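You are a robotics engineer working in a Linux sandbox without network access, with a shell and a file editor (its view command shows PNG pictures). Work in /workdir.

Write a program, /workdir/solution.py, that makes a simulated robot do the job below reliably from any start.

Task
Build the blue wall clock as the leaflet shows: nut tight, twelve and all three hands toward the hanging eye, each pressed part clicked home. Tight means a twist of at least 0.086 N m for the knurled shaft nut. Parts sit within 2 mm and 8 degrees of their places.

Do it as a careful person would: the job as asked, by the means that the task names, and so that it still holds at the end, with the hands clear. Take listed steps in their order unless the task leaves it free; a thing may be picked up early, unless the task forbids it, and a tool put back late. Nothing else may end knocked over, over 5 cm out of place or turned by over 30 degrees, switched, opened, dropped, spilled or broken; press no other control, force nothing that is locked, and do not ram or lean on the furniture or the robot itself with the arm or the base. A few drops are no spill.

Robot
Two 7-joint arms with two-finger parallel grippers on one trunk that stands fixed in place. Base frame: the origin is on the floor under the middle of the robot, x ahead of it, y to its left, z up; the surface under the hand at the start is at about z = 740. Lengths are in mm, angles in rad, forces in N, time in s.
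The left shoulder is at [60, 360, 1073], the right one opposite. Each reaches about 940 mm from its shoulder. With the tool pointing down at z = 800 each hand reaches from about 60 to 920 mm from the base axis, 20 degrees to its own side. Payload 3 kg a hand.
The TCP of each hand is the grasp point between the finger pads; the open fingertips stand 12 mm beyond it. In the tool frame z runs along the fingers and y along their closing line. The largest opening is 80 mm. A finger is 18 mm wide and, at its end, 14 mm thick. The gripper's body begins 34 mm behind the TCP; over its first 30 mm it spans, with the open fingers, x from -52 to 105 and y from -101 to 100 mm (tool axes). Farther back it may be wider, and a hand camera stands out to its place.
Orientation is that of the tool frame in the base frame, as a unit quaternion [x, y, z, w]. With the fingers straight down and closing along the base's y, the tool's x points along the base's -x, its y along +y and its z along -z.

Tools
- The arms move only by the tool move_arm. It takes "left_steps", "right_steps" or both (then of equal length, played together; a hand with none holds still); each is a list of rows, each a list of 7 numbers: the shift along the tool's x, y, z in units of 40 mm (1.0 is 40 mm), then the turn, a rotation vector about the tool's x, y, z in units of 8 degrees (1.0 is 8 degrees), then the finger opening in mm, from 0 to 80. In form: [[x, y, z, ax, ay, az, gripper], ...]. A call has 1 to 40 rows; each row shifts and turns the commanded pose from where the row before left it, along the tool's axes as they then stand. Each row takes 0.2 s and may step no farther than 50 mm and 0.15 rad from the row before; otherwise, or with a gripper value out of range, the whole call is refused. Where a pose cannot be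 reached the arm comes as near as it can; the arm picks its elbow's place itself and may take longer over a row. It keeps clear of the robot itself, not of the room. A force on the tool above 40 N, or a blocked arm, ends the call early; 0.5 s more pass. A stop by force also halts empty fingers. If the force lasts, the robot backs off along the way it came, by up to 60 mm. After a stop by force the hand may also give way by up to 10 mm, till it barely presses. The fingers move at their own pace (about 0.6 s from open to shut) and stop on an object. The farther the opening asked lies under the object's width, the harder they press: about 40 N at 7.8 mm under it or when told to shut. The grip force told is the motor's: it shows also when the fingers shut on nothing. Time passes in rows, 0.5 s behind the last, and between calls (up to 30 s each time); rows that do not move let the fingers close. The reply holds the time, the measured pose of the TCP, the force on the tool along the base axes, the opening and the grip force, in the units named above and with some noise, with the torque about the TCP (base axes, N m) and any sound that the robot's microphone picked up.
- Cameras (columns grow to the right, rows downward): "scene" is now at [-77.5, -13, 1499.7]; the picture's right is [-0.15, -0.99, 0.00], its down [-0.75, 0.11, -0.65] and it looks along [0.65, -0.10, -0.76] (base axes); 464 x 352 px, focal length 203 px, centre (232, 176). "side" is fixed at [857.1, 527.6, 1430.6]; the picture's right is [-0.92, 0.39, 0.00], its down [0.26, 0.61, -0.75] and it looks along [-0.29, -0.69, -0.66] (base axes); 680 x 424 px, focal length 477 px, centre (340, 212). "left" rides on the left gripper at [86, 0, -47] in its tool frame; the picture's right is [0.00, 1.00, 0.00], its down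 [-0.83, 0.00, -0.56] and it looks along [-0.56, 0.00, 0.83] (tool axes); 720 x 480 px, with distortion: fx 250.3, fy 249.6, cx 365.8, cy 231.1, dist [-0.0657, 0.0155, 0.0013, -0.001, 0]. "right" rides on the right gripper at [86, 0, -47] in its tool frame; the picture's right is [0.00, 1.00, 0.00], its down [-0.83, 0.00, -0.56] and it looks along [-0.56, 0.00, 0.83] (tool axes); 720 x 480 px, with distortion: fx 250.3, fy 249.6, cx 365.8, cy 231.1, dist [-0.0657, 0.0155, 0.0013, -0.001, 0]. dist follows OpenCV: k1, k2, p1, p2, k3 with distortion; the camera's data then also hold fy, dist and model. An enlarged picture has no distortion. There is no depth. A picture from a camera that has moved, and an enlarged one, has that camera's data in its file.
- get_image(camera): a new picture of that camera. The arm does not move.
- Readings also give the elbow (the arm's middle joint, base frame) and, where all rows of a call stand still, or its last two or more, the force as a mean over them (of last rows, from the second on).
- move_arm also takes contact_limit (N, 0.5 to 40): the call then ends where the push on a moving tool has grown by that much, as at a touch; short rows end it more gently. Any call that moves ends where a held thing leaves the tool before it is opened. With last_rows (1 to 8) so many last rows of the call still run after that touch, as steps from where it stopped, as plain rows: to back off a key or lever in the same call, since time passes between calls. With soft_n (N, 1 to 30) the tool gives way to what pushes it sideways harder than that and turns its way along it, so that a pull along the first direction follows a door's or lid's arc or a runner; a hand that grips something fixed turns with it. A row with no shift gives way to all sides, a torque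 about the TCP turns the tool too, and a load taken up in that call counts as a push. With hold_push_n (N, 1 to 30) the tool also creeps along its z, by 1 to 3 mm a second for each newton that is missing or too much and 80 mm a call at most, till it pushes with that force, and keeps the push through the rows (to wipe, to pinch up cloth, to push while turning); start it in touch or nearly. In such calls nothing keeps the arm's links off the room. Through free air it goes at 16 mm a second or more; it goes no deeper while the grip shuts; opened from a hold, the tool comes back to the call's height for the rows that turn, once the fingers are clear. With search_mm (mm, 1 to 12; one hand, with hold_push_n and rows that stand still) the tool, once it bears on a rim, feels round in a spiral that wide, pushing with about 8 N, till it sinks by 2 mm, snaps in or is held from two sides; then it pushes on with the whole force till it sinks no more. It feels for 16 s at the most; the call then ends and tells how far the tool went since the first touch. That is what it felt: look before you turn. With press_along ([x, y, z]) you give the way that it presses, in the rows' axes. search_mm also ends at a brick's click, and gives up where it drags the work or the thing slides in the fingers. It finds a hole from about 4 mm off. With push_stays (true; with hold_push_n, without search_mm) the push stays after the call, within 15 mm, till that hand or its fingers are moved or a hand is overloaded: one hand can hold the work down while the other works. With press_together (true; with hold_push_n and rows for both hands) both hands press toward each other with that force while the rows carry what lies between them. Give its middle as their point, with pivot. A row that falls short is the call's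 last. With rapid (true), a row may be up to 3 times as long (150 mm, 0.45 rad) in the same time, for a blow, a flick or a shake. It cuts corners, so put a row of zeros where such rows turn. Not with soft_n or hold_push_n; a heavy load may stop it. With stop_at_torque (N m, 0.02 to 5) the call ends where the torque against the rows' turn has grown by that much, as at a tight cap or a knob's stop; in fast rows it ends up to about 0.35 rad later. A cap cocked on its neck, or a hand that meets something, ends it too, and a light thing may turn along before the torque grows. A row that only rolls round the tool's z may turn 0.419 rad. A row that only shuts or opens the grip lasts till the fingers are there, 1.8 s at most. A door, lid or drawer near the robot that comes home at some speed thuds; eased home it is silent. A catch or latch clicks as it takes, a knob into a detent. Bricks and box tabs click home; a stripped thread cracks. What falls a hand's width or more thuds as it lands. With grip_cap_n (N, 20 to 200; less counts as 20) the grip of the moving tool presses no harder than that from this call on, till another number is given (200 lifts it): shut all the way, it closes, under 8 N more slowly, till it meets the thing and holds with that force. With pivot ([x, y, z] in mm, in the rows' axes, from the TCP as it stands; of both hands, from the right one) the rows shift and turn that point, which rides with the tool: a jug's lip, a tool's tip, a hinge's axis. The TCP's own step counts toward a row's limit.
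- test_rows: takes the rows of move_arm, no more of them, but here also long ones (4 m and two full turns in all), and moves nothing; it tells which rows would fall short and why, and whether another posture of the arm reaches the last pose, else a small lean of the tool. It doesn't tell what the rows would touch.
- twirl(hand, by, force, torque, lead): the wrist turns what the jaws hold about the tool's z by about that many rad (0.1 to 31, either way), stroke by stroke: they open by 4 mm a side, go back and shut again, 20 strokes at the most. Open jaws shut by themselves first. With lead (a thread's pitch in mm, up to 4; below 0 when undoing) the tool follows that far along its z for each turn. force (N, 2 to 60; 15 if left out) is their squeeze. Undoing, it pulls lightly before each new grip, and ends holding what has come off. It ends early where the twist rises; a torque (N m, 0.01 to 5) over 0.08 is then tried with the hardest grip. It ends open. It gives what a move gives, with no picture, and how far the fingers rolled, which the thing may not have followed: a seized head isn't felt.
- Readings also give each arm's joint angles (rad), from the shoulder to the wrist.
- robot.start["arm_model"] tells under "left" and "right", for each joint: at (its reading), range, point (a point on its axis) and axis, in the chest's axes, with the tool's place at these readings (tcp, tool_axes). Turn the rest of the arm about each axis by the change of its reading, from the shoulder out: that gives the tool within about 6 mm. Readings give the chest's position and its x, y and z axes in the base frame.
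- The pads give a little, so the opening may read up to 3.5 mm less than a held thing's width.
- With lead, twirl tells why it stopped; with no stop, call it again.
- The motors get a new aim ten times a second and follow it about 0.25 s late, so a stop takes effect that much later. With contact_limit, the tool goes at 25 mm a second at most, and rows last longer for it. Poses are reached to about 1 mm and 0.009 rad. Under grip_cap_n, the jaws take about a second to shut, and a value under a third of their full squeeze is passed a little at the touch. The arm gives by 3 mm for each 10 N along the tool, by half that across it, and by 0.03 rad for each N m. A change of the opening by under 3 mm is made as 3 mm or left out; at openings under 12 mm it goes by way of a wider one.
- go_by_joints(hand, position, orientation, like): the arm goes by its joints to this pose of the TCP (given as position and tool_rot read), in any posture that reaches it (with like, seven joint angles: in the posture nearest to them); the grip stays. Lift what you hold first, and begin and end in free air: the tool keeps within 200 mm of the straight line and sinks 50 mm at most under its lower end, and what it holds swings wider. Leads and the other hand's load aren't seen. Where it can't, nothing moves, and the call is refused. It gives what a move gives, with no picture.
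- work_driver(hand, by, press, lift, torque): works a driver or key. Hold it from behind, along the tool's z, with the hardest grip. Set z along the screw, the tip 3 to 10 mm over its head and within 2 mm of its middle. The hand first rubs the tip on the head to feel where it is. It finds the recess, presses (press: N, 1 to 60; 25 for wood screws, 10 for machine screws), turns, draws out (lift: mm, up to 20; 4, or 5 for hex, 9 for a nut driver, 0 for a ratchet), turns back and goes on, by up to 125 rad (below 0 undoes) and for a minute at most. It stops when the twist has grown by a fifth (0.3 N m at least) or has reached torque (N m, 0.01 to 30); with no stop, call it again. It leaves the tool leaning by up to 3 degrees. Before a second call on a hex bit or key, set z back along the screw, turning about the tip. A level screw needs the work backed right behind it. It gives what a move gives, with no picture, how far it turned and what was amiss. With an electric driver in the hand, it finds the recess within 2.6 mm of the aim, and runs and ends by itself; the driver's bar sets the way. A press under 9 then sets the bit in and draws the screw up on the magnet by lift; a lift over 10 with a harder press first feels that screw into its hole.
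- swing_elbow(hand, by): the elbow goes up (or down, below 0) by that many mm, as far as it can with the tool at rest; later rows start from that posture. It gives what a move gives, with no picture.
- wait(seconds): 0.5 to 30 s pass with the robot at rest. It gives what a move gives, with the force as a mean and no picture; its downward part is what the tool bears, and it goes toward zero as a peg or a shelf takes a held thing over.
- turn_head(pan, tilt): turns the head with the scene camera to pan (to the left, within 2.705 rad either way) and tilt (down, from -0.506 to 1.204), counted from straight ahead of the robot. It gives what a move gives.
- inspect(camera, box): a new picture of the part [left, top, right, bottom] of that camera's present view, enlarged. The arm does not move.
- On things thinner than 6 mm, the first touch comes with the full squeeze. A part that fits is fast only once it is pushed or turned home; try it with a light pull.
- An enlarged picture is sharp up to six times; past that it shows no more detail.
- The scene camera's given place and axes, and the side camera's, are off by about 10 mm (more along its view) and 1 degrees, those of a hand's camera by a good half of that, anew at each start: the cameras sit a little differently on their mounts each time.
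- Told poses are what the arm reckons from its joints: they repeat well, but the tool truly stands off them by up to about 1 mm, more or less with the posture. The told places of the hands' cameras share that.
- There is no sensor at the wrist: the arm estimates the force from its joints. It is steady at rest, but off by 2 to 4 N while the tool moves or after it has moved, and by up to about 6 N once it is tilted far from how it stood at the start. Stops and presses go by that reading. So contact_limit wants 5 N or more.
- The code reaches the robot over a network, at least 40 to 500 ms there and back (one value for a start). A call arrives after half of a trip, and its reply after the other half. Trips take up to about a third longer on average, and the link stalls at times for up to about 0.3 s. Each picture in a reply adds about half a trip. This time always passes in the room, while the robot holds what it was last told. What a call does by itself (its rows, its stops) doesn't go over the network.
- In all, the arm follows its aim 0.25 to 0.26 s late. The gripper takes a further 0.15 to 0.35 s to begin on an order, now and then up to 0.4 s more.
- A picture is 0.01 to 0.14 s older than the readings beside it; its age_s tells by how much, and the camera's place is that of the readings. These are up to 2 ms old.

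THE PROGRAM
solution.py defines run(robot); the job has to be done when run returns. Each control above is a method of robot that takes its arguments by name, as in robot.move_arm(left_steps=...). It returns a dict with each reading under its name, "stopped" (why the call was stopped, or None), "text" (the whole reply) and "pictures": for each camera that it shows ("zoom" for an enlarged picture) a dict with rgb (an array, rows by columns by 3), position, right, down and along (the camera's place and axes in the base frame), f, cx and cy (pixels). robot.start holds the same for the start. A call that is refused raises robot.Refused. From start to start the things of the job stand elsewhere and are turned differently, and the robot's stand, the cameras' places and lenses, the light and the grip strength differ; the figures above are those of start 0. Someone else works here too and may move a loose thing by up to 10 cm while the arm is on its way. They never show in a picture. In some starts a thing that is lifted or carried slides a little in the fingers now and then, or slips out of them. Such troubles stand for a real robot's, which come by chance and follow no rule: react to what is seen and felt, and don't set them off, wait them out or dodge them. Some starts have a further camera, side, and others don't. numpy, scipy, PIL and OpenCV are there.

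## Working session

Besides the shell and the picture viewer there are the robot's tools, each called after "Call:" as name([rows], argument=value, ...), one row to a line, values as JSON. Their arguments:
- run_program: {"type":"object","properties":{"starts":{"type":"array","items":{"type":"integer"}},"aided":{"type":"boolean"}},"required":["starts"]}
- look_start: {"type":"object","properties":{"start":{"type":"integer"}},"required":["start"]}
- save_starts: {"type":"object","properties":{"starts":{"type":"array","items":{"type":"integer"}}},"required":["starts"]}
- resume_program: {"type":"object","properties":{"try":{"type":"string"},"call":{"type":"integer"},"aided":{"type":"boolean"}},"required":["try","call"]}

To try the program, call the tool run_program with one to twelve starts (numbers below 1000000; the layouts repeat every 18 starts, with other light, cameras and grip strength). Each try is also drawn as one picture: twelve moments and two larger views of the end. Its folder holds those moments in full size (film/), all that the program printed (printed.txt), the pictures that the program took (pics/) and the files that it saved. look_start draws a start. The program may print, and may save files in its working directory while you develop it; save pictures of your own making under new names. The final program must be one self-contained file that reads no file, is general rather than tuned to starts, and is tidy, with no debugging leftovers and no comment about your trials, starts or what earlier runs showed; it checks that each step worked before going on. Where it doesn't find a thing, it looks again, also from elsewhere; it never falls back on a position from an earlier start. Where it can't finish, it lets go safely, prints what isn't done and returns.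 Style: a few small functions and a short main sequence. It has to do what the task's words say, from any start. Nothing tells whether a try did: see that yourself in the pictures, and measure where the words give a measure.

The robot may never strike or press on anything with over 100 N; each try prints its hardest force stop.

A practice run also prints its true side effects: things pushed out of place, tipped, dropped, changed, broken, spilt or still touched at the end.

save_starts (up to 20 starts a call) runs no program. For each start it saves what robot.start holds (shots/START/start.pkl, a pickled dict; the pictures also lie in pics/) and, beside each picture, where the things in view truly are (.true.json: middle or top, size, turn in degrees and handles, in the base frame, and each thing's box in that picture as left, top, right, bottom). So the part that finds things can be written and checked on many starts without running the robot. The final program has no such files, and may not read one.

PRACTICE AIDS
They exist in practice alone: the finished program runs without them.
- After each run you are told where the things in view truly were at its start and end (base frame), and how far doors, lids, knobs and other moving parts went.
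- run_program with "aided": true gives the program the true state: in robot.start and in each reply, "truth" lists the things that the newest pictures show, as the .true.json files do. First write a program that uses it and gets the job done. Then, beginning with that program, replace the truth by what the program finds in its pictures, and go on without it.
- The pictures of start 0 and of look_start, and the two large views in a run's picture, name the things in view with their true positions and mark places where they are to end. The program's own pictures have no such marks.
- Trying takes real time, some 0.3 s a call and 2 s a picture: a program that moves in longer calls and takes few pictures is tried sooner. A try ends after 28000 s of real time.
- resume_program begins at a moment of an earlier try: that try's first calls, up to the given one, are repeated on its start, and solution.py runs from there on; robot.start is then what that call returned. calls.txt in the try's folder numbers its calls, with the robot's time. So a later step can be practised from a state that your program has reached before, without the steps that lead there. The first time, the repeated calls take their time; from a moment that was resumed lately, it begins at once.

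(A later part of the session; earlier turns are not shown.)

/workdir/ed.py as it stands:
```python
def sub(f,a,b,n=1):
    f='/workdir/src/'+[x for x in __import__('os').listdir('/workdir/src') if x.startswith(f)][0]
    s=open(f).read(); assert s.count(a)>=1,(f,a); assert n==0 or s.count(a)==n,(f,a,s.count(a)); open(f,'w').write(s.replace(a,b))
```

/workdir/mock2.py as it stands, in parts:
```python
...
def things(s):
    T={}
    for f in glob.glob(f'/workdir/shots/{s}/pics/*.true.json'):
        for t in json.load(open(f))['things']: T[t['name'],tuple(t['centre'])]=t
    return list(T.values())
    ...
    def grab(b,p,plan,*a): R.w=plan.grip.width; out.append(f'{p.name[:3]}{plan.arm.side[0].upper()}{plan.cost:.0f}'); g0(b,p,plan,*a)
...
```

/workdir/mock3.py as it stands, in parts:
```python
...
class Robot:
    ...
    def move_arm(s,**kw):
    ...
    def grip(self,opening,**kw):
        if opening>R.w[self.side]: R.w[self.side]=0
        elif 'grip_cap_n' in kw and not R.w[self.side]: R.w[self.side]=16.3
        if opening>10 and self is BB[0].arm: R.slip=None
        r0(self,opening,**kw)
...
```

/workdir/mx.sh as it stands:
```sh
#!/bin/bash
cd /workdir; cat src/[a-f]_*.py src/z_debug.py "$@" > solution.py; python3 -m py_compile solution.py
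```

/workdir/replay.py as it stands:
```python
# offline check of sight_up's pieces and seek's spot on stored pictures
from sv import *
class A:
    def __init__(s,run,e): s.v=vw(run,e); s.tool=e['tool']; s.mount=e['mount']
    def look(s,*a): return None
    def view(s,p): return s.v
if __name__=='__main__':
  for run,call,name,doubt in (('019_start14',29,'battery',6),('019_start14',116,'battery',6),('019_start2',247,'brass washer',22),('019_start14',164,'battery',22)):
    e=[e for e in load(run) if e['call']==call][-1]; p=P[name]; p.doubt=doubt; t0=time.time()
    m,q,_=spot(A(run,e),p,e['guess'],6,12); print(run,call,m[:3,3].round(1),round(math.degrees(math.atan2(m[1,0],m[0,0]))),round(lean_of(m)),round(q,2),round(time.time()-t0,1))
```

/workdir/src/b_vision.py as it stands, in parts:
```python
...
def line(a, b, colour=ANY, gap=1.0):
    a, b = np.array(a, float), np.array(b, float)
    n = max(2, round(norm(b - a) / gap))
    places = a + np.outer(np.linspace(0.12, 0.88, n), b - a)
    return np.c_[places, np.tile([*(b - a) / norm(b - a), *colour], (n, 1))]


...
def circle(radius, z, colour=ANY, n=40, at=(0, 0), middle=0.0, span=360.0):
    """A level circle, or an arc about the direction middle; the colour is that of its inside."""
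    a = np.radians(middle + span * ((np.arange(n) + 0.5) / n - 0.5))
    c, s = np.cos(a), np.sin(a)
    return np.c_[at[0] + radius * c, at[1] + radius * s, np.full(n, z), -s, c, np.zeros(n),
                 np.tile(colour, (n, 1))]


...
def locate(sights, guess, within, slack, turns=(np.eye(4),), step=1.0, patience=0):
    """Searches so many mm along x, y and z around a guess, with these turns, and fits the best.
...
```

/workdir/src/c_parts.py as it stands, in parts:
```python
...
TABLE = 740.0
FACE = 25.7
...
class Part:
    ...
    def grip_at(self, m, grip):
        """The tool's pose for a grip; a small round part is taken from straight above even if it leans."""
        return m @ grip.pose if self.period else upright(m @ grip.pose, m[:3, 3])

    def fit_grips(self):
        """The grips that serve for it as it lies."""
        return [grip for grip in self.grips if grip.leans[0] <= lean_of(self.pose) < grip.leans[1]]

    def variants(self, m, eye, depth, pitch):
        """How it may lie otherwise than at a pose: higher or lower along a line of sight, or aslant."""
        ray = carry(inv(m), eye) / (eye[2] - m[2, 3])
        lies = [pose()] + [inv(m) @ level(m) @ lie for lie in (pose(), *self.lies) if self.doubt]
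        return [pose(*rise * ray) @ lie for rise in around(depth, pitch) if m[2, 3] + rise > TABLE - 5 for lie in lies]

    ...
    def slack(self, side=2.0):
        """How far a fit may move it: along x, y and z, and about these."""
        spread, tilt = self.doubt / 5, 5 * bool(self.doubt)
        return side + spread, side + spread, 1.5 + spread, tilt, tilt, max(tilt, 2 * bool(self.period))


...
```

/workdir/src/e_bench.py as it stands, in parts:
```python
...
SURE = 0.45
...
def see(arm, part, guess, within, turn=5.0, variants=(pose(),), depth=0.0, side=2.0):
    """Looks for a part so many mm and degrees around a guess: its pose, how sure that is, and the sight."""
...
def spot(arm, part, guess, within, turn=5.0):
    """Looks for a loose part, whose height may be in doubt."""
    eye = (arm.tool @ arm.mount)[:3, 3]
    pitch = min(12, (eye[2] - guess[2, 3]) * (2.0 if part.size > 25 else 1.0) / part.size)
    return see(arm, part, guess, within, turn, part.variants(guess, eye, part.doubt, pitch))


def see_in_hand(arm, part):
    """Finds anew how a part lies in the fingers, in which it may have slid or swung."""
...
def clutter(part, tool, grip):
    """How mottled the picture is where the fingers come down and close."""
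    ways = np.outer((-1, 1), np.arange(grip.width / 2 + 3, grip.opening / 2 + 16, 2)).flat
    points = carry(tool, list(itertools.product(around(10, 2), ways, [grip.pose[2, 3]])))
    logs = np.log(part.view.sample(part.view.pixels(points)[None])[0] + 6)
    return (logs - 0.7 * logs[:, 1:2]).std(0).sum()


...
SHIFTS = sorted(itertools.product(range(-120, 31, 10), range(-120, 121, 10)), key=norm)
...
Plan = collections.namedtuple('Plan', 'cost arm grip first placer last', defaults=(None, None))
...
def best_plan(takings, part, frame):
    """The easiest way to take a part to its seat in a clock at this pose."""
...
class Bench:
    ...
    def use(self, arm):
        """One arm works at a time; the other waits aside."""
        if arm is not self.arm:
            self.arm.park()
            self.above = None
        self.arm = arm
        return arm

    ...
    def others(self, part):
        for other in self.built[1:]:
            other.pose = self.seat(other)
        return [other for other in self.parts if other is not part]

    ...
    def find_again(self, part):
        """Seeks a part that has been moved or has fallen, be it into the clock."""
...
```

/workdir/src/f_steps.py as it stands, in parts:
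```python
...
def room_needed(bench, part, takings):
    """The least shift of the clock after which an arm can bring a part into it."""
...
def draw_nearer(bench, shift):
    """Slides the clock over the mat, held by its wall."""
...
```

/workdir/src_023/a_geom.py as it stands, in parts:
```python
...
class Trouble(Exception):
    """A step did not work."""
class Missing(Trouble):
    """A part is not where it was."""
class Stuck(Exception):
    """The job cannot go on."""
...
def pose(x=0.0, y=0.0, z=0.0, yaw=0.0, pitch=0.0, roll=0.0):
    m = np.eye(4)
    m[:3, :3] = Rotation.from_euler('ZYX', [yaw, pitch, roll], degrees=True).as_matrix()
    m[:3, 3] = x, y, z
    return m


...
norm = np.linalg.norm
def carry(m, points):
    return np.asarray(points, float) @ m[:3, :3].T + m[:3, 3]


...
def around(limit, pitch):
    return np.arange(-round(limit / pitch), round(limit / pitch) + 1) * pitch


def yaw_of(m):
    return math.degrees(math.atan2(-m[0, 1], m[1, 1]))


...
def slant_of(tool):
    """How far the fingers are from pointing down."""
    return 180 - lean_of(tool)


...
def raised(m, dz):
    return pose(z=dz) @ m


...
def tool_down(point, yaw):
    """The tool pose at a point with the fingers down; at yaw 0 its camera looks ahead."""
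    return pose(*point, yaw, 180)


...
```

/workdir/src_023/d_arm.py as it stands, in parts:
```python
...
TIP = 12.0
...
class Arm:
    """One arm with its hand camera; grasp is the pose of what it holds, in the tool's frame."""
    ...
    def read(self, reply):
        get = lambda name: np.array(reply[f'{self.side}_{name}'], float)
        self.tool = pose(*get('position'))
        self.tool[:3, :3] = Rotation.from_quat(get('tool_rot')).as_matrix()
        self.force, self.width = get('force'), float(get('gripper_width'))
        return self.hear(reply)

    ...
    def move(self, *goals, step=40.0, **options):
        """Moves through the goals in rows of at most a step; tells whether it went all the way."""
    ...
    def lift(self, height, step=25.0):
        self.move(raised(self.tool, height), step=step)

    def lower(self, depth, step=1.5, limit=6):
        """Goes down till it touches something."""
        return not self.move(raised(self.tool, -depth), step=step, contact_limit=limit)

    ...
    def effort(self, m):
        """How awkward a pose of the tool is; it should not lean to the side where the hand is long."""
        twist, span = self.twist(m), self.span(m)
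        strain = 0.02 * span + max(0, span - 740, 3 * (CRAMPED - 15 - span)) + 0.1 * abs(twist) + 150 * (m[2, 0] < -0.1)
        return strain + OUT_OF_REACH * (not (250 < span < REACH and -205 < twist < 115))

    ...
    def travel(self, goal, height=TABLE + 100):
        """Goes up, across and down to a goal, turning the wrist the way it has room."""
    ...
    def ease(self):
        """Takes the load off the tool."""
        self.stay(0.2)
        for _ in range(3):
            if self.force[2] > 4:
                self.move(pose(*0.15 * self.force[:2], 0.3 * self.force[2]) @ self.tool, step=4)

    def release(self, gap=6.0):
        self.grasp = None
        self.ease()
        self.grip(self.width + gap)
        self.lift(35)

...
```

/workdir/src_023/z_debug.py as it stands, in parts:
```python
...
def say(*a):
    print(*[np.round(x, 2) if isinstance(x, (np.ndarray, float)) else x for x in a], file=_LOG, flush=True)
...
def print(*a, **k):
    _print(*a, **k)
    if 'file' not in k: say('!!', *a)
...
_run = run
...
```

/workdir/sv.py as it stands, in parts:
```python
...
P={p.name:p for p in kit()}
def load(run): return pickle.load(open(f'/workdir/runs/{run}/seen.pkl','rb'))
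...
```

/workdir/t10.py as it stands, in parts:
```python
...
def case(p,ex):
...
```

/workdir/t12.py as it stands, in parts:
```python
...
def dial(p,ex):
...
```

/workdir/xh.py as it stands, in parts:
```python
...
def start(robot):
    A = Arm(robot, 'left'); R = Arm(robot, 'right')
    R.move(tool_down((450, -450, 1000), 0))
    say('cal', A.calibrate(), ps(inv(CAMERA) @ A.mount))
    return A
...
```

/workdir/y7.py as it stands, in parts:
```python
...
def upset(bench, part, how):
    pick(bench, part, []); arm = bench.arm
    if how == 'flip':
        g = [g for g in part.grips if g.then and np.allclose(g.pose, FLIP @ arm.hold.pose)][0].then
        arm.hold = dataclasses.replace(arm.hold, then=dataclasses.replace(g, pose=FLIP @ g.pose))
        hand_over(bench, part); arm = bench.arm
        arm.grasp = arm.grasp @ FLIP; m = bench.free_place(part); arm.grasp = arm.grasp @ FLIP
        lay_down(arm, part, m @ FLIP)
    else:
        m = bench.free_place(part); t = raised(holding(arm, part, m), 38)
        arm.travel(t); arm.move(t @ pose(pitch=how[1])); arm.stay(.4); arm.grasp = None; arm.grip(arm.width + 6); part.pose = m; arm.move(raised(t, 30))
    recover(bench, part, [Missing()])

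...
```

```bash
cd /workdir && cat > e2.py <<'EOF'
from ed import sub
sub('c_p', '''    rolls: bool = False
''', '''    rolls: bool = False
    drags: bool = True      # it can be drawn along under the fingertips
''')
sub('c_p', '''    sounds: list = dataclasses.field(default_factory=list)
''', '''    sounds: list = dataclasses.field(default_factory=list)
    missed: list = dataclasses.field(default_factory=list)  # the tool's poses that failed to take it
''')
sub('c_p', '''push=((0, 0, 17.5), 13), margin=45)''', '''push=((0, 0, 17.5), 13), margin=45, drags=False)''')
sub('c_p', '''             lies=slants, doubt=6, astray=True)''', '''             drags=False, lies=slants, doubt=6, astray=True)''')
sub('c_p', '''margin=66, clicks=0)''', '''margin=66, clicks=0, drags=False)''')
sub('d_', '''OUT_OF_REACH = 5000
''', '''HINDERED = 2000
OUT_OF_REACH = 50000
''')
sub('e_', '''                strictness -= 0.02
    raise Stuck(f'the {part.name} is not to be seen')


def examine(arm, part):
    """Looks at a fallen part from its side, which tells which way up it lies."""
    sides = [tool_down((*part.pose[:2, 3], TABLE + 42), yaw_of(part.pose) + turn) @ pose(x=30) for turn in (0, 180)]
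    for tool in sorted(sides, key=arm.effort):
        with contextlib.suppress(Missing):
            if arm.effort(tool) < OUT_OF_REACH and part.doubt:
''', '''                strictness -= 0.02
    if best[0] < SURE:
        raise Stuck(f'the {part.name} is not to be seen')
    part.view = best[2]
    return best[1]


def screened(part, tool, obstacles):
    """Whether something stands between a small part and the camera of a hand that is just over it."""
    x, y, z = ((obstacles - part.pose[:3, 3]) @ tool[:3, :3]).T
    return part.size < 60 and ((abs(y) < 6) & (x > 2) & (-z > 0.8 * x)).any()


def examine(arm, part, obstacles):
    """Looks at a fallen part from its side, which tells which way up it lies."""
    sides = [tool_down((*part.pose[:2, 3], TABLE + 42), yaw_of(part.pose) + turn) @ pose(x=30) for turn in range(0, 360, 45)]
    cost = lambda m: arm.effort(m) + HINDERED * screened(part, m, obstacles) + 200 * abs(m[:3, 0] @ part.pose[:3, 1])
    for tool in sorted(sides, key=cost)[:3]:
        with contextlib.suppress(Missing):
            if cost(tool) < OUT_OF_REACH and part.doubt:
''')
sub('e_', '''            part.stand = pose(*part.pose[:2, 3], TABLE + 19) if part.rest > 12 else None''',
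 '''            part.stand = pose(*part.pose[:2, 3], TABLE + 19, yaw_of(part.pose)) if part.rest > 12 else None''')
sub('e_', '''            examine(self.arm, part)''', '''            examine(self.arm, part, self.obstacles(part))''')
sub('e_', '''        shaft = line((0, 0, 17), (0, 0, 38))[:, :3]
        points = [carry(other.pose, other.outline) for other in self.others(part)]
        points += [carry(other.stand, circle(6, 0, n=8)[:, :3]) for other in self.parts if other.stand is not None]
        return np.vstack([*points, carry(self.movement.pose, shaft[:0] if part is self.movement else shaft)])

    def takings(self, part, tried=()):
        """For each arm and grip, the easiest way to take a part; tried are the tool's poses that failed."""
''', '''        things = [(other.pose, other.outline) for other in self.others(part)]
        things += [(other.stand, circle(6, 0, n=8, at=(0, y))) for other in self.parts if other.stand is not None
                   for y in {0, 0.7 * other.size * other.tight}]
        if part is not self.movement:
            things.append((self.movement.pose, line((0, 0, 17), (0, 0, 38))))
        if part.size < 60:
            things.append((self.case.pose, circle(62.1, FACE + 20 if self.dial.inside else 23, n=130)))
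        return np.vstack([carry(m, points[:, :3]) for m, points in things])

    def takings(self, part):
        """For each arm and grip, the easiest way to take a part."""
''')
sub('e_', '''            cost = arm.effort(tool) + grip.opening + 8 * (arm is not self.arm) + 300 * hit.any()
            cost += 20 * slant_of(first @ grip.pose)
            cost += sum(150 * (norm((tool - m)[:2, 3]) < 6) * (tool[:3, 1] @ m[:3, 1]) ** 8 for m in tried)
            if part.astray:
                cost += 250 * clutter(part, tool, grip) + 200 * abs(tool[:3, 1] @ first[:3, 2])
            return Plan(cost, arm, grip, first)

        if not part.fit_grips():
            raise Stuck(f'the {part.name} lies so that it cannot be taken')
''', '''            faults = hit.any() + sum((norm((tool - m)[:2, 3]) < 6) * (tool[:3, 1] @ m[:3, 1]) ** 8 / 2 for m in part.missed)
            cost = arm.effort(tool) + grip.opening + 8 * (arm is not self.arm) + 20 * slant_of(first @ grip.pose)
            if part.astray:
                skew = abs(tool[:3, 1] @ first[:3, 2])
                faults += sum(map(int, (screened(part, tool, obstacles), skew > 0.3, slant_of(tool) > 15)))
                cost += 250 * clutter(part, tool, grip) + 200 * skew
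            return Plan(cost + HINDERED * faults, arm, grip, first)

''')
sub('e_', '''    def has_room(self, part, m):''', '''    def hemmed_in(self, part):
        return all(plan.cost > HINDERED for plan in self.takings(part))

    def has_room(self, part, m):''')
sub('e_', '''        """Where the hand in the fingers can be laid down: on the mat, near where the movement lay."""
        for shift in SHIFTS:
            places = [pose(*self.movement.source[:2, 3] + shift, TABLE + 1.4, yaw) @ pose(y=-20) for yaw in range(0, 360, 45)]
''', '''        """Where the hand in the fingers can be laid down: on the mat, near where the movement or the bezel lay."""
        for shift, near in itertools.product(SHIFTS, (self.movement, self.bezel)):
            places = [pose(*near.source[:2, 3] + shift, TABLE + 1.4, yaw) @ pose(y=-20) for yaw in range(0, 360, 45)]
''')
sub('f_', '''def pick(bench, part, tried):
    shift = room_needed(bench, part, bench.takings(part, tried))
    if shift is not None:
        draw_nearer(bench, shift)
    plan = best_plan(bench.takings(part, tried), part, bench.case.pose)
''', '''def draw_out(bench, part):
    """Draws a fallen part a little way into the open, under the shut fingertips."""
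    points, obstacles, way = carry(part.pose, part.outline), bench.obstacles(part), 16 + part.size / 2
    obstacles = obstacles[obstacles[:, 2] > points[:, 2].min() + 2]

    def cost(arm, tool):
        gaps = cdist((points + way * tool[:3, 0])[:, :2], obstacles[:, :2]).min(1)
        return arm.effort(tool) + arm.effort(tool @ pose(x=way)) + HINDERED * np.exp(-gaps / 12).mean()

    tools = [tool_down((*part.pose[:2, 3], TABLE + 75), yaw) @ pose(x=4) for yaw in range(0, 360, 30)]
    arm, tool = min(itertools.product(bench.arms, tools), key=lambda pair: cost(*pair))
    bench.use(arm).opening = 0.0
    arm.travel(tool)
    arm.lower(tool[2, 3] - TIP - points[:, 2].min(), 3)
    arm.move(arm.tool @ pose(x=way), step=3, hold_push_n=5)
    arm.ease()
    arm.lift(35)


def pick(bench, part):
    if not part.fit_grips():
        raise Trouble('it lies so that it cannot be taken')
    shift = room_needed(bench, part, bench.takings(part))
    if shift is not None:
        draw_nearer(bench, shift)
    plan = best_plan(bench.takings(part), part, bench.case.pose)
''')
sub('f_', '''    tried.append(part.grip_at(plan.first, plan.grip))
    grab(bench, part, plan, min(1.0, 0.5 * (len(tried) - 1)))
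''', '''    part.missed.append(part.grip_at(plan.first, plan.grip))
    grab(bench, part, plan, min(1.0, 0.5 * (len(part.missed) - 1)))
''')
sub('f_', '''    tried.pop()''', '''    part.missed.pop()''')
sub('f_', '''    if height() > part.rim + part.soft and not arm.sounds:
        raise Trouble('it did not go in')
''', '''    if height() > part.rim + part.soft and not arm.sounds:
        see_in_hand(arm, part)
        if height() > part.rim + part.soft:
            raise Trouble('it did not go in')
''')
sub('f_', '''raised(seat, part.rim / 2), 1, depth=2 + part.rim / 2, side=0.3)''', '''raised(seat, part.rim / 2), 1, 25 if part.tight else 5,
                          depth=2 + part.rim / 2, side=0.3)''')
sub('f_', '''abs(turn) < 7:''', '''abs(turn) < 6:''')
sub('f_', '''    elif slipped or afresh or isinstance(troubles[-1], Missing):
        bench.find_again(part)
        part.inside = over_seat() and bool(part.home or part.sounds)


def advance(bench, part, tried):''', '''    elif slipped or afresh or isinstance(troubles[-1], Missing) or part.astray and not part.inside:
        bench.find_again(part)
        for _ in range(2):
            if part.drags and not over_seat() and bench.hemmed_in(part):
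                draw_out(bench, part)
                bench.find_again(part)
        part.inside = over_seat() and bool(part.home or part.sounds)


def advance(bench, part):''')
sub('f_', '''        pick(bench, part, tried)''', '''        pick(bench, part)''')
sub('f_', '''    tried, troubles = [], []
    while len(troubles) < 8:''', '''    troubles = []
    while len(troubles) < 11:''')
sub('f_', '''advance(bench, part, tried)''', '''advance(bench, part)''')
sub('a_', '''from scipy.spatial.transform import Rotation''', '''from scipy.spatial.distance import cdist
from scipy.spatial.transform import Rotation''')
sub('z_', "recover hand_over'", "recover hand_over draw_out'")
EOF
python3 e2.py && sed -i 's/pick(bench, part, \[\])/pick(bench, part)/' y7.py && cat mock3.py && timeout 500 python3 -u mock2.py 2>&1 | tail -22 | cut -c1-200
```

```text
"""kinematic dry run with a little world: slips, fallen parts"""
import sys, pickle, json, glob, time, random, traceback
from lib import *
import lib
from mock2 import things, true_poses
G=lib.__dict__
class Robot:
    class Refused(Exception): pass
    def __init__(s,k):
        s.start=pickle.load(open(f'/workdir/shots/{k}/start.pkl','rb')); s.r={a:b for a,b in s.start.items() if a!='pictures'}; s.r.update(text='',stopped=None); s.t=0; s.n=0; s.w={'left':0,'right':0}; s.bad=set(); s.slip=None
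    def wait(s,seconds): return dict(s.r)
    def go_by_joints(s,hand,position,orientation,like):
        json.dumps([position,orientation,like]); s.r[hand+'_position']=np.array(position); s.r[hand+'_tool_rot']=orientation; return dict(s.r)
    def move_arm(s,**kw):
        s.t+=.7; s.n+=1; json.dumps(kw)
        for h in('left','right'):
            rows=kw.get(h+'_steps',[]); assert len(rows)<=40
            cut=random.randrange(len(rows)) if rows and s.slip and len(rows)>3 and norm(np.sum(rows,0)[:3])>1 else None
            for i,row in enumerate(rows):
                assert norm(row[:3])<=1.25 and (norm(row[3:6])*8<=8.59 or not any(row[:5]) and row[5]<3) and 0<=row[6]<=80,row
                q=Rot.from_quat(s.r[h+'_tool_rot']); p=s.r[h+'_position']=np.array(s.r[h+'_position'])+q.apply(np.array(row[:3])*40)
                q=q*Rot.from_rotvec(np.radians(np.array(row[3:6])*8)); s.r[h+'_tool_rot']=q.as_quat(); s.r[h+'_gripper_width']=max(row[6],s.w[h]); s.t+=.2
                if q.as_matrix()[2,2]<-.9:
                    sp=norm(p[:2]-[60,360 if h=='left' else -360])
                    if sp>800 or math.hypot(sp-88,p[2]-866)<205: s.bad.add((h[0],int(sp/10)*10,'>'.join(f.name for f in traceback.extract_stack()[-7:-3])))
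                if i==cut:
                    f=s.slip; s.slip=None; f(p); s.w[h]=0; s.r[h+'_gripper_width']=0
                    return dict(s.r,text='left the tool',stopped='left')
        return dict(s.r,text='heard: snap' if 'search_mm' in kw or 'contact_limit' in kw else '')
def trial(k,seed,p):
    random.seed(seed); BB=[None]; bi=G.setdefault('_bi',Bench.__init__); Bench.__init__=lambda s,r:(BB.__setitem__(0,s),bi(s,r))[1]
    T=things(k); R=Robot(k); out=[]; spin=[0]; W={}
    def seek(arm,part,near,free=lambda p:1):
        part.view=None
        arm.travel(arm.near(tool_down((*near[:2], TABLE + 270), 0) @ pose(pitch=15), 640))
        c=[m for m in ([W[part.name]] if part.name in W else true_poses(T,part)) if free(m[:2,3])]
        if not c: raise Stuck('unseen '+part.name)
        return c[0]
    def see(arm,part,guess,within,turn=5,variants=0,depth=0,side=2):
        assert not(part.name in('case','movement') and BB[0].dial.inside),part.name
        if turn==40: spin[0]+=1; guess=guess@pose(yaw=35 if spin[0]<31 else -10)
        q=0.1 if part.name in W and depth and norm((W[part.name]-guess)[:2,3])>within+3 else 1
        return raised(guess,2-depth if depth else 0),q,(type('V',(),dict(eye=(arm.tool@arm.mount)[:3,3])),None)
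    d0=G.setdefault('_dn',G['draw_nearer']); h0=G.setdefault('_ho',G['hand_over']); t0=G.setdefault('_take',Arm.take); r0=G.setdefault('_grip',Arm.grip)
    def fall(part):
        def f(at):
            n=part.name.split()[0]; lean=random.choice({'stud':[180,90,49],'short':[0,180],'long':[0,180],'sweep':[0,180]}.get(n,[0]))
            z=TABLE+{'stud':4,'battery':7,'dial':4}.get(n,1.4)
            W[part.name]=pose(at[0]+random.uniform(-15,15),at[1]+random.uniform(-15,15),z+25*(norm(at[:2]-BB[0].case.pose[:2,3])<60),random.uniform(0,360),lean); out.append(f'[{n} {lean}]')
        return f
    def take(self,part,grip):
        R.w[self.side]=grip.width; t0(self,part,grip); W.pop(part.name,0)
        out.append(f'{part.name[:3]}{self.side[0].upper()}')
        if random.random()<p and not part.inside: R.slip=fall(part)
    def grip(self,opening,**kw):
        if opening>R.w[self.side]: R.w[self.side]=0
        elif 'grip_cap_n' in kw and not R.w[self.side]: R.w[self.side]=16.3
        if opening>10 and self is BB[0].arm: R.slip=None
        r0(self,opening,**kw)
    def dn(b,s): out.append(f'DRAG'); d0(b,s)
    G.update(clutter=lambda *a:0,seek=seek,see=see,see_in_hand=lambda *a:None,fit=lambda s,m,*a:(m,1),draw_nearer=dn,print=lambda *a:out.append('<'+' '.join(a)[:200]+'>') if 'left the f' not in a[0] else 0); Arm.calibrate=lambda s:True; Arm.take=take; Arm.grip=grip
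    st=G.setdefault('_stay',Arm.stay)
    def stay(self,sec,**kw):
        if 'search_mm' in kw: self.lift(-13 if R.w[self.side]==16.3 else -3)
        st(self,sec,**kw)
    Arm.stay=stay
    try: G['run'](R)
    except Exception: out.append(traceback.format_exc())
    ok='built' in out[-1]
    if not ok or R.bad or V: print(k,seed,f'{R.t:.0f}s',sorted(R.bad)[-1:],' '.join(out[-16:] if not V else out))
    return ok
V='-v' in sys.argv
res=[trial(k,s*100+k,.25) for s in range(int(sys.argv[1])) for k in range(18)]
print(sum(res),len(res))
The clock is built.
7 570s 316 calls span 756 cpu 0 movL48 batR77 rubR58 diaL46 braL51 nutL49 stuL49 stuL51 stuL48 stuL51 shoL57 lonL58 sweL59 bezR52
The clock is built.
8 583s 313 calls span 775 cpu 0 movL59 batL46 rubL51 diaL46 braL52 nutL49 stuL49 stuL50 stuL49 stuL51 shoL65 lonL65 sweL66 bezL64
The clock is built.
9 556s 314 calls span 775 cpu 0 movL57 batL61 rubL55 diaL44 braL54 nutL53 stuL66 stuL56 stuL49 stuL56 shoL55 lonL57 sweL58 bezR63
The clock is built.
10 606s 337 calls span 775 cpu 0 DRAG[-40, 30] casL60 movL73 batL63 rubL68 diaL53 braL67 nutL66 DRAG[-40, 10] diaL48 stuL67 stuL57 stuL52 stuL57 shoL59 lonL86 sweR99 bezR55
The clock is built.
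11 595s 337 calls span 775 cpu 0 movL67 batL63 rubL69 diaL50 braL69 nutL68 DRAG[-40, 20] diaL46 stuL65 stuL57 stuL52 stuL57 shoL60 lonL90 DRAG[-30, -20] diaL43 sweR76 bezR55
The clock is built.
12 566s 313 calls span 693 cpu 0 movL53 batL97 rubL50 diaL39 braL50 nutL49 stuL46 stuL53 stuL45 stuL53 shoL53 lonL55 sweL56 bezL59
The clock is built.
13 561s 315 calls span 775 cpu 0 movL51 batL62 rubL55 diaL46 braL55 nutL53 stuL70 stuL54 stuL53 stuL59 shoL57 lonL58 sweL59 bezR72
The clock is built.
14 570s 315 calls span 775 cpu 0 movL62 batL73 rubL54 diaL43 braL54 nutL52 stuL50 stuL55 stuL49 stuL55 shoL56 lonL57 sweL58 bezR73
The clock is built.
15 560s 314 calls span 754 cpu 0 movL52 batL57 rubL53 diaL41 braL54 nutL52 stuL52 stuR53 stuR52 stuR46 shoR54 lonR53 sweR52 bezR55
The clock is built.
16 581s 313 calls span 713 cpu 0 movL60 batL53 rubL49 diaL50 braL49 nutL48 stuL45 stuL49 stuL47 stuL51 shoL61 lonL62 sweL62 bezL54
The clock is built.
17 562s 315 calls span 775 cpu 0 movL62 batL54 rubL55 diaL44 braL55 nutL53 stuL68 stuL55 stuL51 stuL56 shoL58 lonL59 sweL60 bezR58
```

```bash
cd /workdir && cat > t38.py <<'EOF'
from replay import *
def go(run,call,doubt,within,turn):
    e=[e for e in load(run) if e['call']==call][-1]; p=P[e['name']]; p.doubt=doubt; t0=time.time()
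    m,q,_=spot(A(run,e),p,e['guess'],within,turn); r=Rotation.from_matrix(m[:3,:3]).as_euler('ZYX',degrees=True)
    print(run,call,p.name,m[:3,3].round(1),r.round(),'q%.2f (was %.2f)'%(q,e['agree']),'%.1fs'%(time.time()-t0),flush=True)
if __name__=='__main__':
    for r,c in (('022_start4',75),('022_start8',75),('023_start7',78),('023_start8',75)): go(r,c,0,14,180)
    for r,c in (('023_start7',956),('023_start8',1269),('023_start8',1284)): go(r,c,0,8,90)
    for c in (721,746,760): go('023_start3',c,22,6,12)
    for c in (748,755,764): go('023_start5',c,22,14,180)
EOF
timeout 500 python3 t38.py
```

```text
022_start4 75 bezel [ 718.8 -328.3  740.3] [23. -0.  0.] q0.75 (was 0.82) 0.2s
022_start8 75 bezel [ 739.7 -114.5  738.5] [-84.   0.  -0.] q0.71 (was 0.71) 0.3s
023_start7 78 bezel [ 634.9 -214.5  740.3] [6. 0. 0.] q0.71 (was 0.72) 0.3s
023_start8 75 bezel [ 737.3 -113.5  740.9] [85.  0. -0.] q0.70 (was 0.70) 0.3s
023_start7 956 bezel [ 630.9 -214.5  739.9] [-174.    0.   -0.] q0.61 (was 0.60) 0.2s
023_start8 1269 bezel [ 739.3 -110.   739.9] [-24.  -0.  -0.] q0.88 (was 0.81) 0.2s
023_start8 1284 bezel [ 738.6 -109.8  739.6] [-24.  -0.  -0.] q0.88 (was 0.85) 0.2s
023_start3 721 long hand [ 434.9 -195.2  758.4] [ 71. -86. -98.] q0.70 (was 0.30) 0.7s
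023_start3 746 long hand [ 439.8 -199.6  737.5] [-88. -85.  65.] q0.70 (was 0.59) 0.7s
023_start3 760 long hand [ 437.9 -193.   736.7] [71. 77. 98.] q0.69 (was 0.22) 0.7s
023_start5 748 bezel [735.8  68.3 771.6] [ 46. -14.  22.] q0.73 (was 0.45) 44.9s
023_start5 755 bezel [738.2  66.3 773.5] [ 46. -19.  18.] q0.47 (was 0.38) 37.9s
023_start5 764 bezel [740.1  73.6 759.2] [ 46. -16.  19.] q0.46 (was 0.41) 47.6s
```

```bash
cd /workdir && timeout 570 python3 -u mock3.py 3 2>&1 | tail -22 | cut -c1-420
```

```text
5 5 1084s [('r', 820, 'release>grip>grip>stay')] <stud at 6: it is not seen in its seat> stuL stuR stuL stuL shoL [short 180] shoR [short 0] shoL lonL sweL bezR [bezel 0] bezR <The clock is built.>
9 9 780s [] [stud 180] <stud at 12: it is not seen in its seat> stuL [stud 180] stuL [stud 90] stuL [stud 49] stuL stuR stuL [stud 180] <stud at 12: it is not seen in its seat> stuR [stud 49] <Stopped: the stud at 12 is not fast in its place. Not done: stud at 12, stud at 3, stud at 6, stud at 9, short hand, long hand, sweep hand, bezel>
8 108 466s [] movL [movement 0] movL batL [battery 0] batL rubL [rubber 0] rubL diaL braL nutL stuL [stud 49] <Stopped: unseen stud at 12. Not done: stud at 12, stud at 3, stud at 6, stud at 9, short hand, long hand, sweep hand, bezel>
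14 114 948s [('r', 820, 'take>grip>grip>stay')] stuL shoL [short 0] shoL lonL sweL [sweep 0] sweL [sweep 0] sweL bezR [bezel 0] bezL [bezel 0] bezL <The clock is built.>
17 217 85s [] movL batL [battery 0] <Stopped: unseen battery. Not done: battery, rubber washer, dial, brass washer, nut, stud at 12, stud at 3, stud at 6, stud at 9, short hand, long hand, sweep hand, bezel>
51 54
```

```bash
cd /workdir && cat > e2.py <<'EOF'
from ed import sub
sub('e_', '''    return see(arm, part, guess, within, turn, part.variants(guess, eye, part.doubt, pitch))
''', '''    m, agree, sight = see(arm, part, guess, within, turn, part.variants(guess, eye, part.doubt, pitch))
    if part.vague:
        m, agree = locate([sight], m, (0, 0, 0), part.slack(), [pose(yaw=yaw) for yaw in around(part.period / 2, 1.5)])
    return m, agree, sight
''')
sub('e_', '''spot(arm, part, guess, 8, part.vague)''', '''spot(arm, part, guess, 8)''')
sub('e_', '''12 if len(part.patches) > 1 else 180)''', '''12 if part.vague or part.patches[1:] else 180)''')
sub('c_p', '''    vague: float = 5.0      # a look from afar may mistake its turn by so much
''', '''    vague: bool = False     # little of it shows how it is turned
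''')
sub('c_p', '''vague=90''', '''vague=True''')
EOF
python3 e2.py; sed -i 's/14,180)/14,12)/g; s/0,8,90)/0,8,5)/' t38.py; cat >> t38.py <<'EOF'
    for d in sorted(glob.glob('runs/02[23]_start*')):
        run=d.split('/')[1]
        for kind,w,t in (('seek',14,12),('sight_up',8,5)):
            es=[e for e in load(run) if e['name']=='bezel' and e['kind']==kind and e['agree']>.55]
            if es: print('  old yaw %.0f'%yaw_of(es[0]['m']),end=' '); go(run,es[0]['call'],0,w,t)
EOF
timeout 500 python3 t38.py
```

```text
022_start4 75 bezel [ 718.9 -328.4  740.2] [23. -0.  0.] q0.77 (was 0.82) 0.3s
022_start8 75 bezel [ 740.2 -114.8  737.9] [-84.   0.  -0.] q0.69 (was 0.71) 0.3s
023_start7 78 bezel [ 634.9 -214.5  740.3] [6. 0. 0.] q0.71 (was 0.72) 0.3s
023_start8 75 bezel [ 737.4 -113.6  740.8] [-24.  -0.  -0.] q0.63 (was 0.70) 0.3s
023_start7 956 bezel [ 631.6 -213.8  739.6] [-173.   -0.   -0.] q0.82 (was 0.60) 0.2s
023_start8 1269 bezel [ 739.3 -110.1  739.9] [-24.  -0.  -0.] q0.88 (was 0.81) 0.2s
023_start8 1284 bezel [ 738.5 -109.8  739.6] [-24.   0.  -0.] q0.85 (was 0.85) 0.2s
023_start3 721 long hand [ 434.9 -195.2  758.4] [ 71. -86. -98.] q0.70 (was 0.30) 0.8s
023_start3 746 long hand [ 439.8 -199.6  737.5] [-88. -85.  65.] q0.70 (was 0.59) 0.8s
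023_start3 760 long hand [ 437.9 -193.   736.7] [71. 77. 98.] q0.69 (was 0.22) 0.8s
023_start5 748 bezel [735.9  68.3 770.6] [ 46. -13.  22.] q0.80 (was 0.45) 6.4s
023_start5 755 bezel [729.5  55.9 784.3] [-38.  10.  10.] q0.30 (was 0.38) 6.4s
023_start5 764 bezel [732.4  67.8 770.2] [-76.  26.   2.] q0.48 (was 0.41) 8.5s
  old yaw -89 022_start126 70 bezel [ 726.5 -312.2  739.5] [91. -0.  0.] q0.83 (was 0.82) 0.3s
  old yaw -89 022_start126 615 bezel [ 723.6 -310.3  740.3] [-89.   0.  -0.] q1.00 (was 1.00) 0.2s
  old yaw -60 022_start127 68 bezel [ 649.1 -227.5  738.9] [-60.   0.  -0.] q0.84 (was 0.86) 0.3s
  old yaw -60 022_start127 599 bezel [ 648.9 -227.3  739.7] [-60.   0.  -0.] q0.91 (was 0.93) 0.3s
  old yaw 81 022_start128 84 bezel [678.6 -29.1 740.2] [81.  0. -0.] q0.78 (was 0.78) 0.3s
  old yaw 80 022_start128 651 bezel [678.2 -28.8 740.4] [80. -0. -0.] q1.00 (was 1.00) 0.2s
  old yaw 75 022_start139 72 bezel [737.8 -78.7 738.4] [75. -0.  0.] q0.84 (was 0.85) 0.3s
  old yaw -105 022_start139 649 bezel [737.6 -77.4 740.9] [-105.    0.   -0.] q0.73 (was 0.75) 0.3s
  old yaw 89 022_start141 76 bezel [ 732.8 -269.3  738. ] [85.  0.  0.] q0.78 (was 0.78) 0.3s
  old yaw 85 022_start141 640 bezel [ 730.2 -268.4  739.4] [85.  0.  0.] q0.93 (was 0.96) 0.3s
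  old yaw 10 022_start143 72 bezel [ 758.2 -147.8  741.9] [10. -0. -0.] q0.83 (was 0.83) 0.3s
  old yaw -169 022_start143 678 bezel [ 759.4 -147.2  740.5] [-169.    0.    0.] q0.76 (was 0.77) 0.3s
  old yaw 88 022_start3 80 bezel [ 568.7 -237.1  739.4] [-92.   0.  -0.] q0.84 (was 0.85) 0.3s
  old yaw -36 022_start4 75 bezel [ 718.9 -328.4  740.2] [23. -0.  0.] q0.77 (was 0.82) 0.3s
  old yaw 6 022_start5 74 bezel [774.1 -80.8 738.1] [6. 0. 0.] q0.70 (was 0.70) 0.4s
  old yaw 6 022_start7 76 bezel [ 635.2 -215.2  739.8] [6. 0. 0.] q0.77 (was 0.77) 0.3s
  old yaw -84 022_start8 75 bezel [ 740.2 -114.8  737.9] [-84.   0.  -0.] q0.69 (was 0.71) 0.3s
  old yaw 75 022_start9 120 bezel [ 693.9 -173.1  739.3] [75. -0.  0.] q0.81 (was 0.81) 0.3s
  old yaw -89 023_start144 70 bezel [ 725.7 -309.6  740.3] [92. -0. -0.] q0.72 (was 0.73) 0.3s
  old yaw -89 023_start144 665 bezel [ 723.6 -309.3  739.5] [-89.  -0.  -0.] q0.99 (was 0.99) 0.3s
  old yaw -45 023_start154 74 bezel [ 794.7 -226.1  738.5] [-45.   0.  -0.] q0.72 (was 0.72) 0.3s
  old yaw 134 023_start154 698 bezel [ 791.5 -224.4  740. ] [134.  -0.   0.] q0.89 (was 0.89) 0.3s
  old yaw -41 023_start155 78 bezel [ 734.3 -150.3  738.5] [-41.  -0.  -0.] q0.67 (was 0.68) 0.3s
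  old yaw 139 023_start155 691 bezel [ 736.3 -150.   739.5] [139.  -0.   0.] q0.88 (was 0.88) 0.3s
  old yaw 84 023_start159 77 bezel [ 733.5 -268.1  739.7] [-95.   0.  -0.] q0.72 (was 0.68) 0.3s
  old yaw -96 023_start159 672 bezel [ 730.2 -267.6  740. ] [-96.   0.  -0.] q0.75 (was 0.79) 0.3s
  old yaw 81 023_start2 76 bezel [679.2 -26.7 737.2] [81. -0.  0.] q0.84 (was 0.79) 0.4s
  old yaw 81 023_start2 768 bezel [678.6 -26.9 739.2] [81. -0.  0.] q0.87 (was 0.89) 0.2s
  old yaw 88 023_start3 80 bezel [ 568.8 -237.   739.2] [-92.   0.  -0.] q0.83 (was 0.84) 0.3s
  old yaw -92 023_start3 801 bezel [ 567.3 -237.1  739.9] [-92.  -0.  -0.] q0.97 (was 0.97) 0.3s
  old yaw 23 023_start4 75 bezel [ 718.2 -328.3  740.5] [23. -0. -0.] q0.80 (was 0.82) 0.3s
  old yaw -157 023_start4 1061 bezel [ 717.  -326.   740.5] [-157.   -0.    0.] q0.96 (was 0.96) 0.2s
  old yaw 6 023_start5 74 bezel [774.2 -81.1 739.2] [ 6.  0. -0.] q0.73 (was 0.73) 0.3s
  old yaw -174 023_start5 731 bezel [774.6 -79.1 740.5] [-174.    0.    0.] q0.80 (was 0.80) 0.3s
  old yaw -51 023_start6 70 bezel [ 735.5 -154.5  740.8] [-51.   0.   0.] q0.91 (was 0.91) 0.3s
  old yaw 128 023_start6 719 bezel [ 733.  -154.9  740.8] [128.  -0.   0.] q0.69 (was 0.69) 0.3s
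  old yaw 60 023_start7 78 bezel [ 634.9 -214.5  740.3] [6. 0. 0.] q0.71 (was 0.72) 0.3s
  old yaw -125 023_start7 956 bezel [ 631.6 -213.8  739.6] [-173.   -0.   -0.] q0.82 (was 0.60) 0.3s
  old yaw 85 023_start8 75 bezel [ 737.4 -113.6  740.8] [-24.  -0.  -0.] q0.63 (was 0.70) 0.3s
  old yaw -89 023_start8 1269 bezel [ 739.3 -110.1  739.9] [-24.  -0.  -0.] q0.88 (was 0.81) 0.3s
  old yaw 75 023_start9 120 bezel [ 693.  -172.6  740.7] [75. -0.  0.] q0.76 (was 0.79) 0.4s
  old yaw -105 023_start9 905 bezel [ 689.6 -170.4  739.8] [-105.    0.   -0.] q0.87 (was 0.86) 0.3s
```

```bash
cd /workdir && cat y4.py | head -60; grep -n "PINCH\|pinch" runs/020_start3/log.txt runs/020_start7/log.txt | head -40 | cut -c1-160
```

```text
def which(robot):
    for k in range(18):
        s = pickle.load(open(f'/workdir/shots/{k}/start.pkl', 'rb'))
        if np.allclose(s['left_position'], robot.start['left_position'], atol=.3) and np.allclose(s['right_position'], robot.start['right_position'], atol=.3): return k

def free_spot(bench, robot, taken=()):
    boards = [t for t in robot.start['truth'] if t['name'] == 'washer board']
    def room(p):
        r = min(norm(p - o.pose[:2, 3]) - max(o.margin, o.size + 5) for o in bench.parts)
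        for t in boards:
            q = np.abs(carry(inv(pose(*t['centre'], t['yaw'])), (*p, 0))[:2]) - np.array(t['size'][:2]) / 2
            r = min(r, norm(q.clip(0)))
        return min([r] + [norm(p - q) - 20 for q in taken])
    return max((np.array(p, float) for p in itertools.product(range(520, 740, 10), range(-60, 330, 10))), key=room)

def pinches(robot, k):
    bench = Bench(robot); bench.survey(); P = {p.name: p for p in bench.parts}; taken = []
    variants = [(5, 0, 20), (12, 0, 20), (5, 0, 200), (0, 0, 20), (5, 10, 20), (5, 22, 20), (20, 0, 20), (5, 10, 200), (5, 0, 20), (12, 22, 200)]
    for name in ('brass washer', 'rubber washer')[::1 if k == 3 else -1]:
        part = P[name]; spot_ = free_spot(bench, robot, taken); taken.append(spot_); say('SPOT', spot_)
        plan = [p for p in bench.takings(part) if p.arm.side == 'left'][0]; grab(bench, part, plan); arm = plan.arm
        arm.lift(9, step=3)
        def down():
            arm.travel(raised(holding(arm, part, pose(*spot_, TABLE)), 14), TABLE + 66); arm.lower(15); arm.release()
            part.pose = pose(*spot_, TABLE + .5)
        down()
        for push, tilt, cap in variants:
            try:
                plan = [p for p in bench.takings(part) if p.arm is arm][0]
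                arm.opening = 30.0; part.pose = sight_up(arm, part, plan)
                goal = tool_down(part.pose[:3, 3], yaw_of(part.pose)) @ pose(pitch=tilt) @ pose(5.5 * np.sign(tilt), 0, -TIP)
                arm.move(raised(goal, 10)); arm.settle(raised(goal, 8)); arm.lower(11, 1.5, 6)
                if push: arm.stay(1, hold_push_n=push)
                else: arm.ease()
                z0 = arm.tool[2, 3]
                arm.grip(0, grip_cap_n=cap); arm.stay(.6); w0 = arm.width; z1 = arm.tool[2, 3]
                g = inv(arm.tool) @ part.pose
                arm.ease(); arm.lift(9, step=3); w1 = arm.width; arm.lift(20); w2 = arm.width
                here = arm.tool; arm.move(pose(-30, 0, 30) @ here, here, pose(0, 30, 20) @ here, here); arm.stay(1)
                say('PINCH', name, (push, tilt, cap), 'width', w0, w1, w2, arm.width, 'z', z0, z1, 'grasp', g[:3, 3])
                if arm.width > 10:
                    arm.grasp, arm.held_width = g, arm.width; see_in_hand(arm, part); down()
                else:
                    arm.grip(30)
            except Trouble as e:
                say('pinch trouble', e); arm.grasp = None; arm.release()
                try: bench.find_again(part); part.doubt = 0
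                except Stuck: break
        part.inside = True
    withdraw(bench)

def main(robot):
    k = which(robot); say('START', k)
    pinches(robot, k) if k in (3, 7) else _run(robot)
runs/020_start3/log.txt:110:PINCH brass washer (5, 0, 20) width 18.7 7.7 0.0 0.0 z 752.6 752.6 grasp [ 0.8  -0.22 12.01]
runs/020_start3/log.txt:129:PINCH brass washer (12, 0, 20) width 18.7 8.4 0.0 0.0 z 752.4 752.3 grasp [ 2.32 -0.32 11.58]
runs/020_start3/log.txt:147:PINCH brass washer (5, 0, 200) width 18.5 0.0 0.0 0.0 z 752.4 752.1 grasp [ 0.76  0.2  11.24]
runs/020_start3/log.txt:164:PINCH brass washer (0, 0, 20) width 18.7 0.0 0.0 0.0 z 752.3 752.3 grasp [ 0.04  0.28 12.05]
runs/020_start3/log.txt:184:PINCH brass washer (5, 10, 20) width 18.5 7.7 0.0 0.0 z 753.9 753.7 grasp [-5.17  0.53 12.69]
runs/020_start3/log.txt:203:PINCH brass washer (5, 22, 20) width 18.7 0.0 0.0 0.0 z 754.9 754.9 grasp [-6.2   0.07 12.94]
runs/020_start3/log.txt:222:PINCH brass washer (20, 0, 20) width 18.7 0.0 0.0 0.0 z 752.6 752.5 grasp [ 1.86  0.79 12.14]
runs/020_start3/log.txt:240:PINCH brass washer (5, 10, 200) width 18.2 0.0 0.0 0.0 z 753.7 753.7 grasp [-5.61  0.66 12.54]
runs/020_start3/log.txt:259:PINCH brass washer (5, 0, 20) width 18.7 7.9 0.0 0.0 z 752.5 752.5 grasp [ 1.15  0.33 12.13]
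runs/020_start3/log.txt:278:PINCH brass washer (12, 22, 200) width 18.2 0.0 0.0 0.0 z 754.9 754.9 grasp [-5.95  0.35 13.14]
runs/020_start3/log.txt:315:PINCH rubber washer (5, 0, 20) width 17.5 17.3 17.3 17.3 z 752.5 752.4 grasp [ 0.56  0.25 12.17]
runs/020_start3/log.txt:339:PINCH rubber washer (12, 0, 20) width 17.3 17.0 17.0 17.0 z 752.4 752.5 grasp [ 1.07  0.21 11.65]
runs/020_start3/log.txt:362:PINCH rubber washer (5, 0, 200) width 16.1 16.1 16.1 16.1 z 752.4 752.4 grasp [-0.55  0.17 11.88]
runs/020_start3/log.txt:386:PINCH rubber washer (0, 0, 20) width 17.0 17.0 17.0 17.0 z 752.3 752.3 grasp [ 0.53 -0.33 11.69]
runs/020_start3/log.txt:409:PINCH rubber washer (5, 10, 20) width 17.0 17.0 17.0 17.0 z 753.6 753.6 grasp [-5.59  0.22 12.36]
runs/020_start3/log.txt:433:PINCH rubber washer (5, 22, 20) width 16.8 16.8 16.8 16.8 z 754.9 754.6 grasp [-5.79 -0.33 12.63]
runs/020_start3/log.txt:437:pinch trouble it has left the fingers
runs/020_start3/log.txt:463:PINCH rubber washer (20, 0, 20) width 17.3 17.3 17.3 17.3 z 752.6 752.3 grasp [ 1.14  0.66 11.38]
runs/020_start3/log.txt:485:PINCH rubber washer (5, 10, 200) width 15.6 15.6 15.6 15.6 z 753.7 753.7 grasp [-5.26 -1.03 12.48]
runs/020_start3/log.txt:509:PINCH rubber washer (5, 0, 20) width 17.5 17.3 17.3 17.3 z 752.3 752.3 grasp [ 0.54  0.45 11.76]
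runs/020_start3/log.txt:533:PINCH rubber washer (12, 22, 200) width 15.6 15.6 15.6 15.6 z 754.7 754.7 grasp [-6.15 -0.19 12.74]
runs/020_start7/log.txt:109:PINCH rubber washer (5, 0, 20) width 17.3 17.3 17.3 17.3 z 752.6 752.6 grasp [ 0.26  0.27 12.19]
runs/020_start7/log.txt:134:PINCH rubber washer (12, 0, 20) width 17.3 17.0 17.0 17.0 z 752.7 752.7 grasp [ 1.03  0.81 12.05]
runs/020_start7/log.txt:158:PINCH rubber washer (5, 0, 200) width 15.6 15.6 15.6 15.6 z 752.5 752.5 grasp [-0.03  1.42 11.86]
runs/020_start7/log.txt:182:PINCH rubber washer (0, 0, 20) width 17.0 17.0 17.0 17.0 z 752.5 752.6 grasp [ 1.000e-02 -1.000e-02  1.218e+01]
runs/020_start7/log.txt:206:PINCH rubber washer (5, 10, 20) width 17.3 17.3 17.3 17.3 z 753.8 753.8 grasp [-5.58  0.62 12.57]
runs/020_start7/log.txt:231:PINCH rubber washer (5, 22, 20) width 0.0 0.0 0.0 0.0 z 754.6 756.7 grasp [-5.81  0.29 15.51]
runs/020_start7/log.txt:251:PINCH rubber washer (20, 0, 20) width 17.3 17.0 17.0 17.0 z 752.4 752.5 grasp [ 1.2   0.26 11.79]
runs/020_start7/log.txt:275:PINCH rubber washer (5, 10, 200) width 15.6 15.6 15.6 15.6 z 753.8 753.8 grasp [-5.34 -0.73 12.55]
runs/020_start7/log.txt:299:PINCH rubber washer (5, 0, 20) width 17.0 17.0 17.0 17.0 z 752.6 752.6 grasp [ 0.32  0.12 12.4 ]
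runs/020_start7/log.txt:324:PINCH rubber washer (12, 22, 200) width 15.3 15.3 15.3 15.3 z 755.0 754.8 grasp [-4.44  0.86 12.85]
runs/020_start7/log.txt:350:pinch trouble the left arm did not get through
runs/020_start7/log.txt:365:pinch trouble it is not where it was
runs/020_start7/log.txt:380:pinch trouble it is not where it was
runs/020_start7/log.txt:395:pinch trouble it is not where it was
runs/020_start7/log.txt:410:pinch trouble it is not where it was
runs/020_start7/log.txt:425:pinch trouble it is not where it was
runs/020_start7/log.txt:440:pinch trouble it is not where it was
runs/020_start7/log.txt:455:pinch trouble it is not where it was
runs/020_start7/log.txt:470:pinch trouble it is not where it was
```

```bash
cd /workdir && cat > y8.py <<'EOF'

import random
TRUE = {'stud':'hour stud','short':'short clock hand','long':'long clock hand','sweep':'sweep hand', 'nut': 'knurled shaft nut', 'brass': 'brass shaft washer', 'rubber': 'rubber shaft washer', 'battery': 'clock battery', 'bezel': 'glazed clock bezel'}
DROP = [None]
_play = Arm.play
def play(self, rows, **options):
    if DROP[0] is not None and self.grasp is not None and sys._getframe(3).f_code.co_name == 'travel' and (sys._getframe(4).f_code.co_name == 'bring_over' or DROP[0] < .9):
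        k = min(len(rows) - 1, int(len(rows) * DROP[0])); DROP[0] = None; say('INJECT drop at row', k, 'of', len(rows))
        rows = [[*map(float, row), self.opening if i < k else min(80., self.width + 8)] for i, row in enumerate(rows[:k + 3])]
        self.read(self.robot.move_arm(**{f'{self.side}_steps': rows}, **options)); self.opening = rows[-1][-1]
        raise Missing('injected')
    return _play(self, rows, **options)
Arm.play = play

def main(robot):
    rnd = random.Random(int(robot.start['pictures']['scene']['rgb'].sum())); early = rnd.random() < .3; inner = build_in; count = [0]
    def injected(bench, part):
        k = bench.parts.index(part); p = (.6 if early else .08) if k < 7 else (.25 if early else .4 if k < 11 else .7)
        how = min(.99, rnd.uniform(.25, 1.05)) if rnd.random() < p and count[0] < 6 else None
        if how and part.name == 'brass washer': how = .99
        try:
            if how is not None: say('TRIAL', part.name, how); count[0] += 1
            DROP[0] = how
            inner(bench, part)
        except (Stuck, Trouble) as e:
            if how is None or k < 7: raise
            print('GAVE UP', part.name, e); bench.arm.release(); part.inside = True; bench.built.append(part)
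    globals()['build_in'] = injected
    _run(robot)
EOF
./mx.sh y8.py
```

```text
(no output)
```

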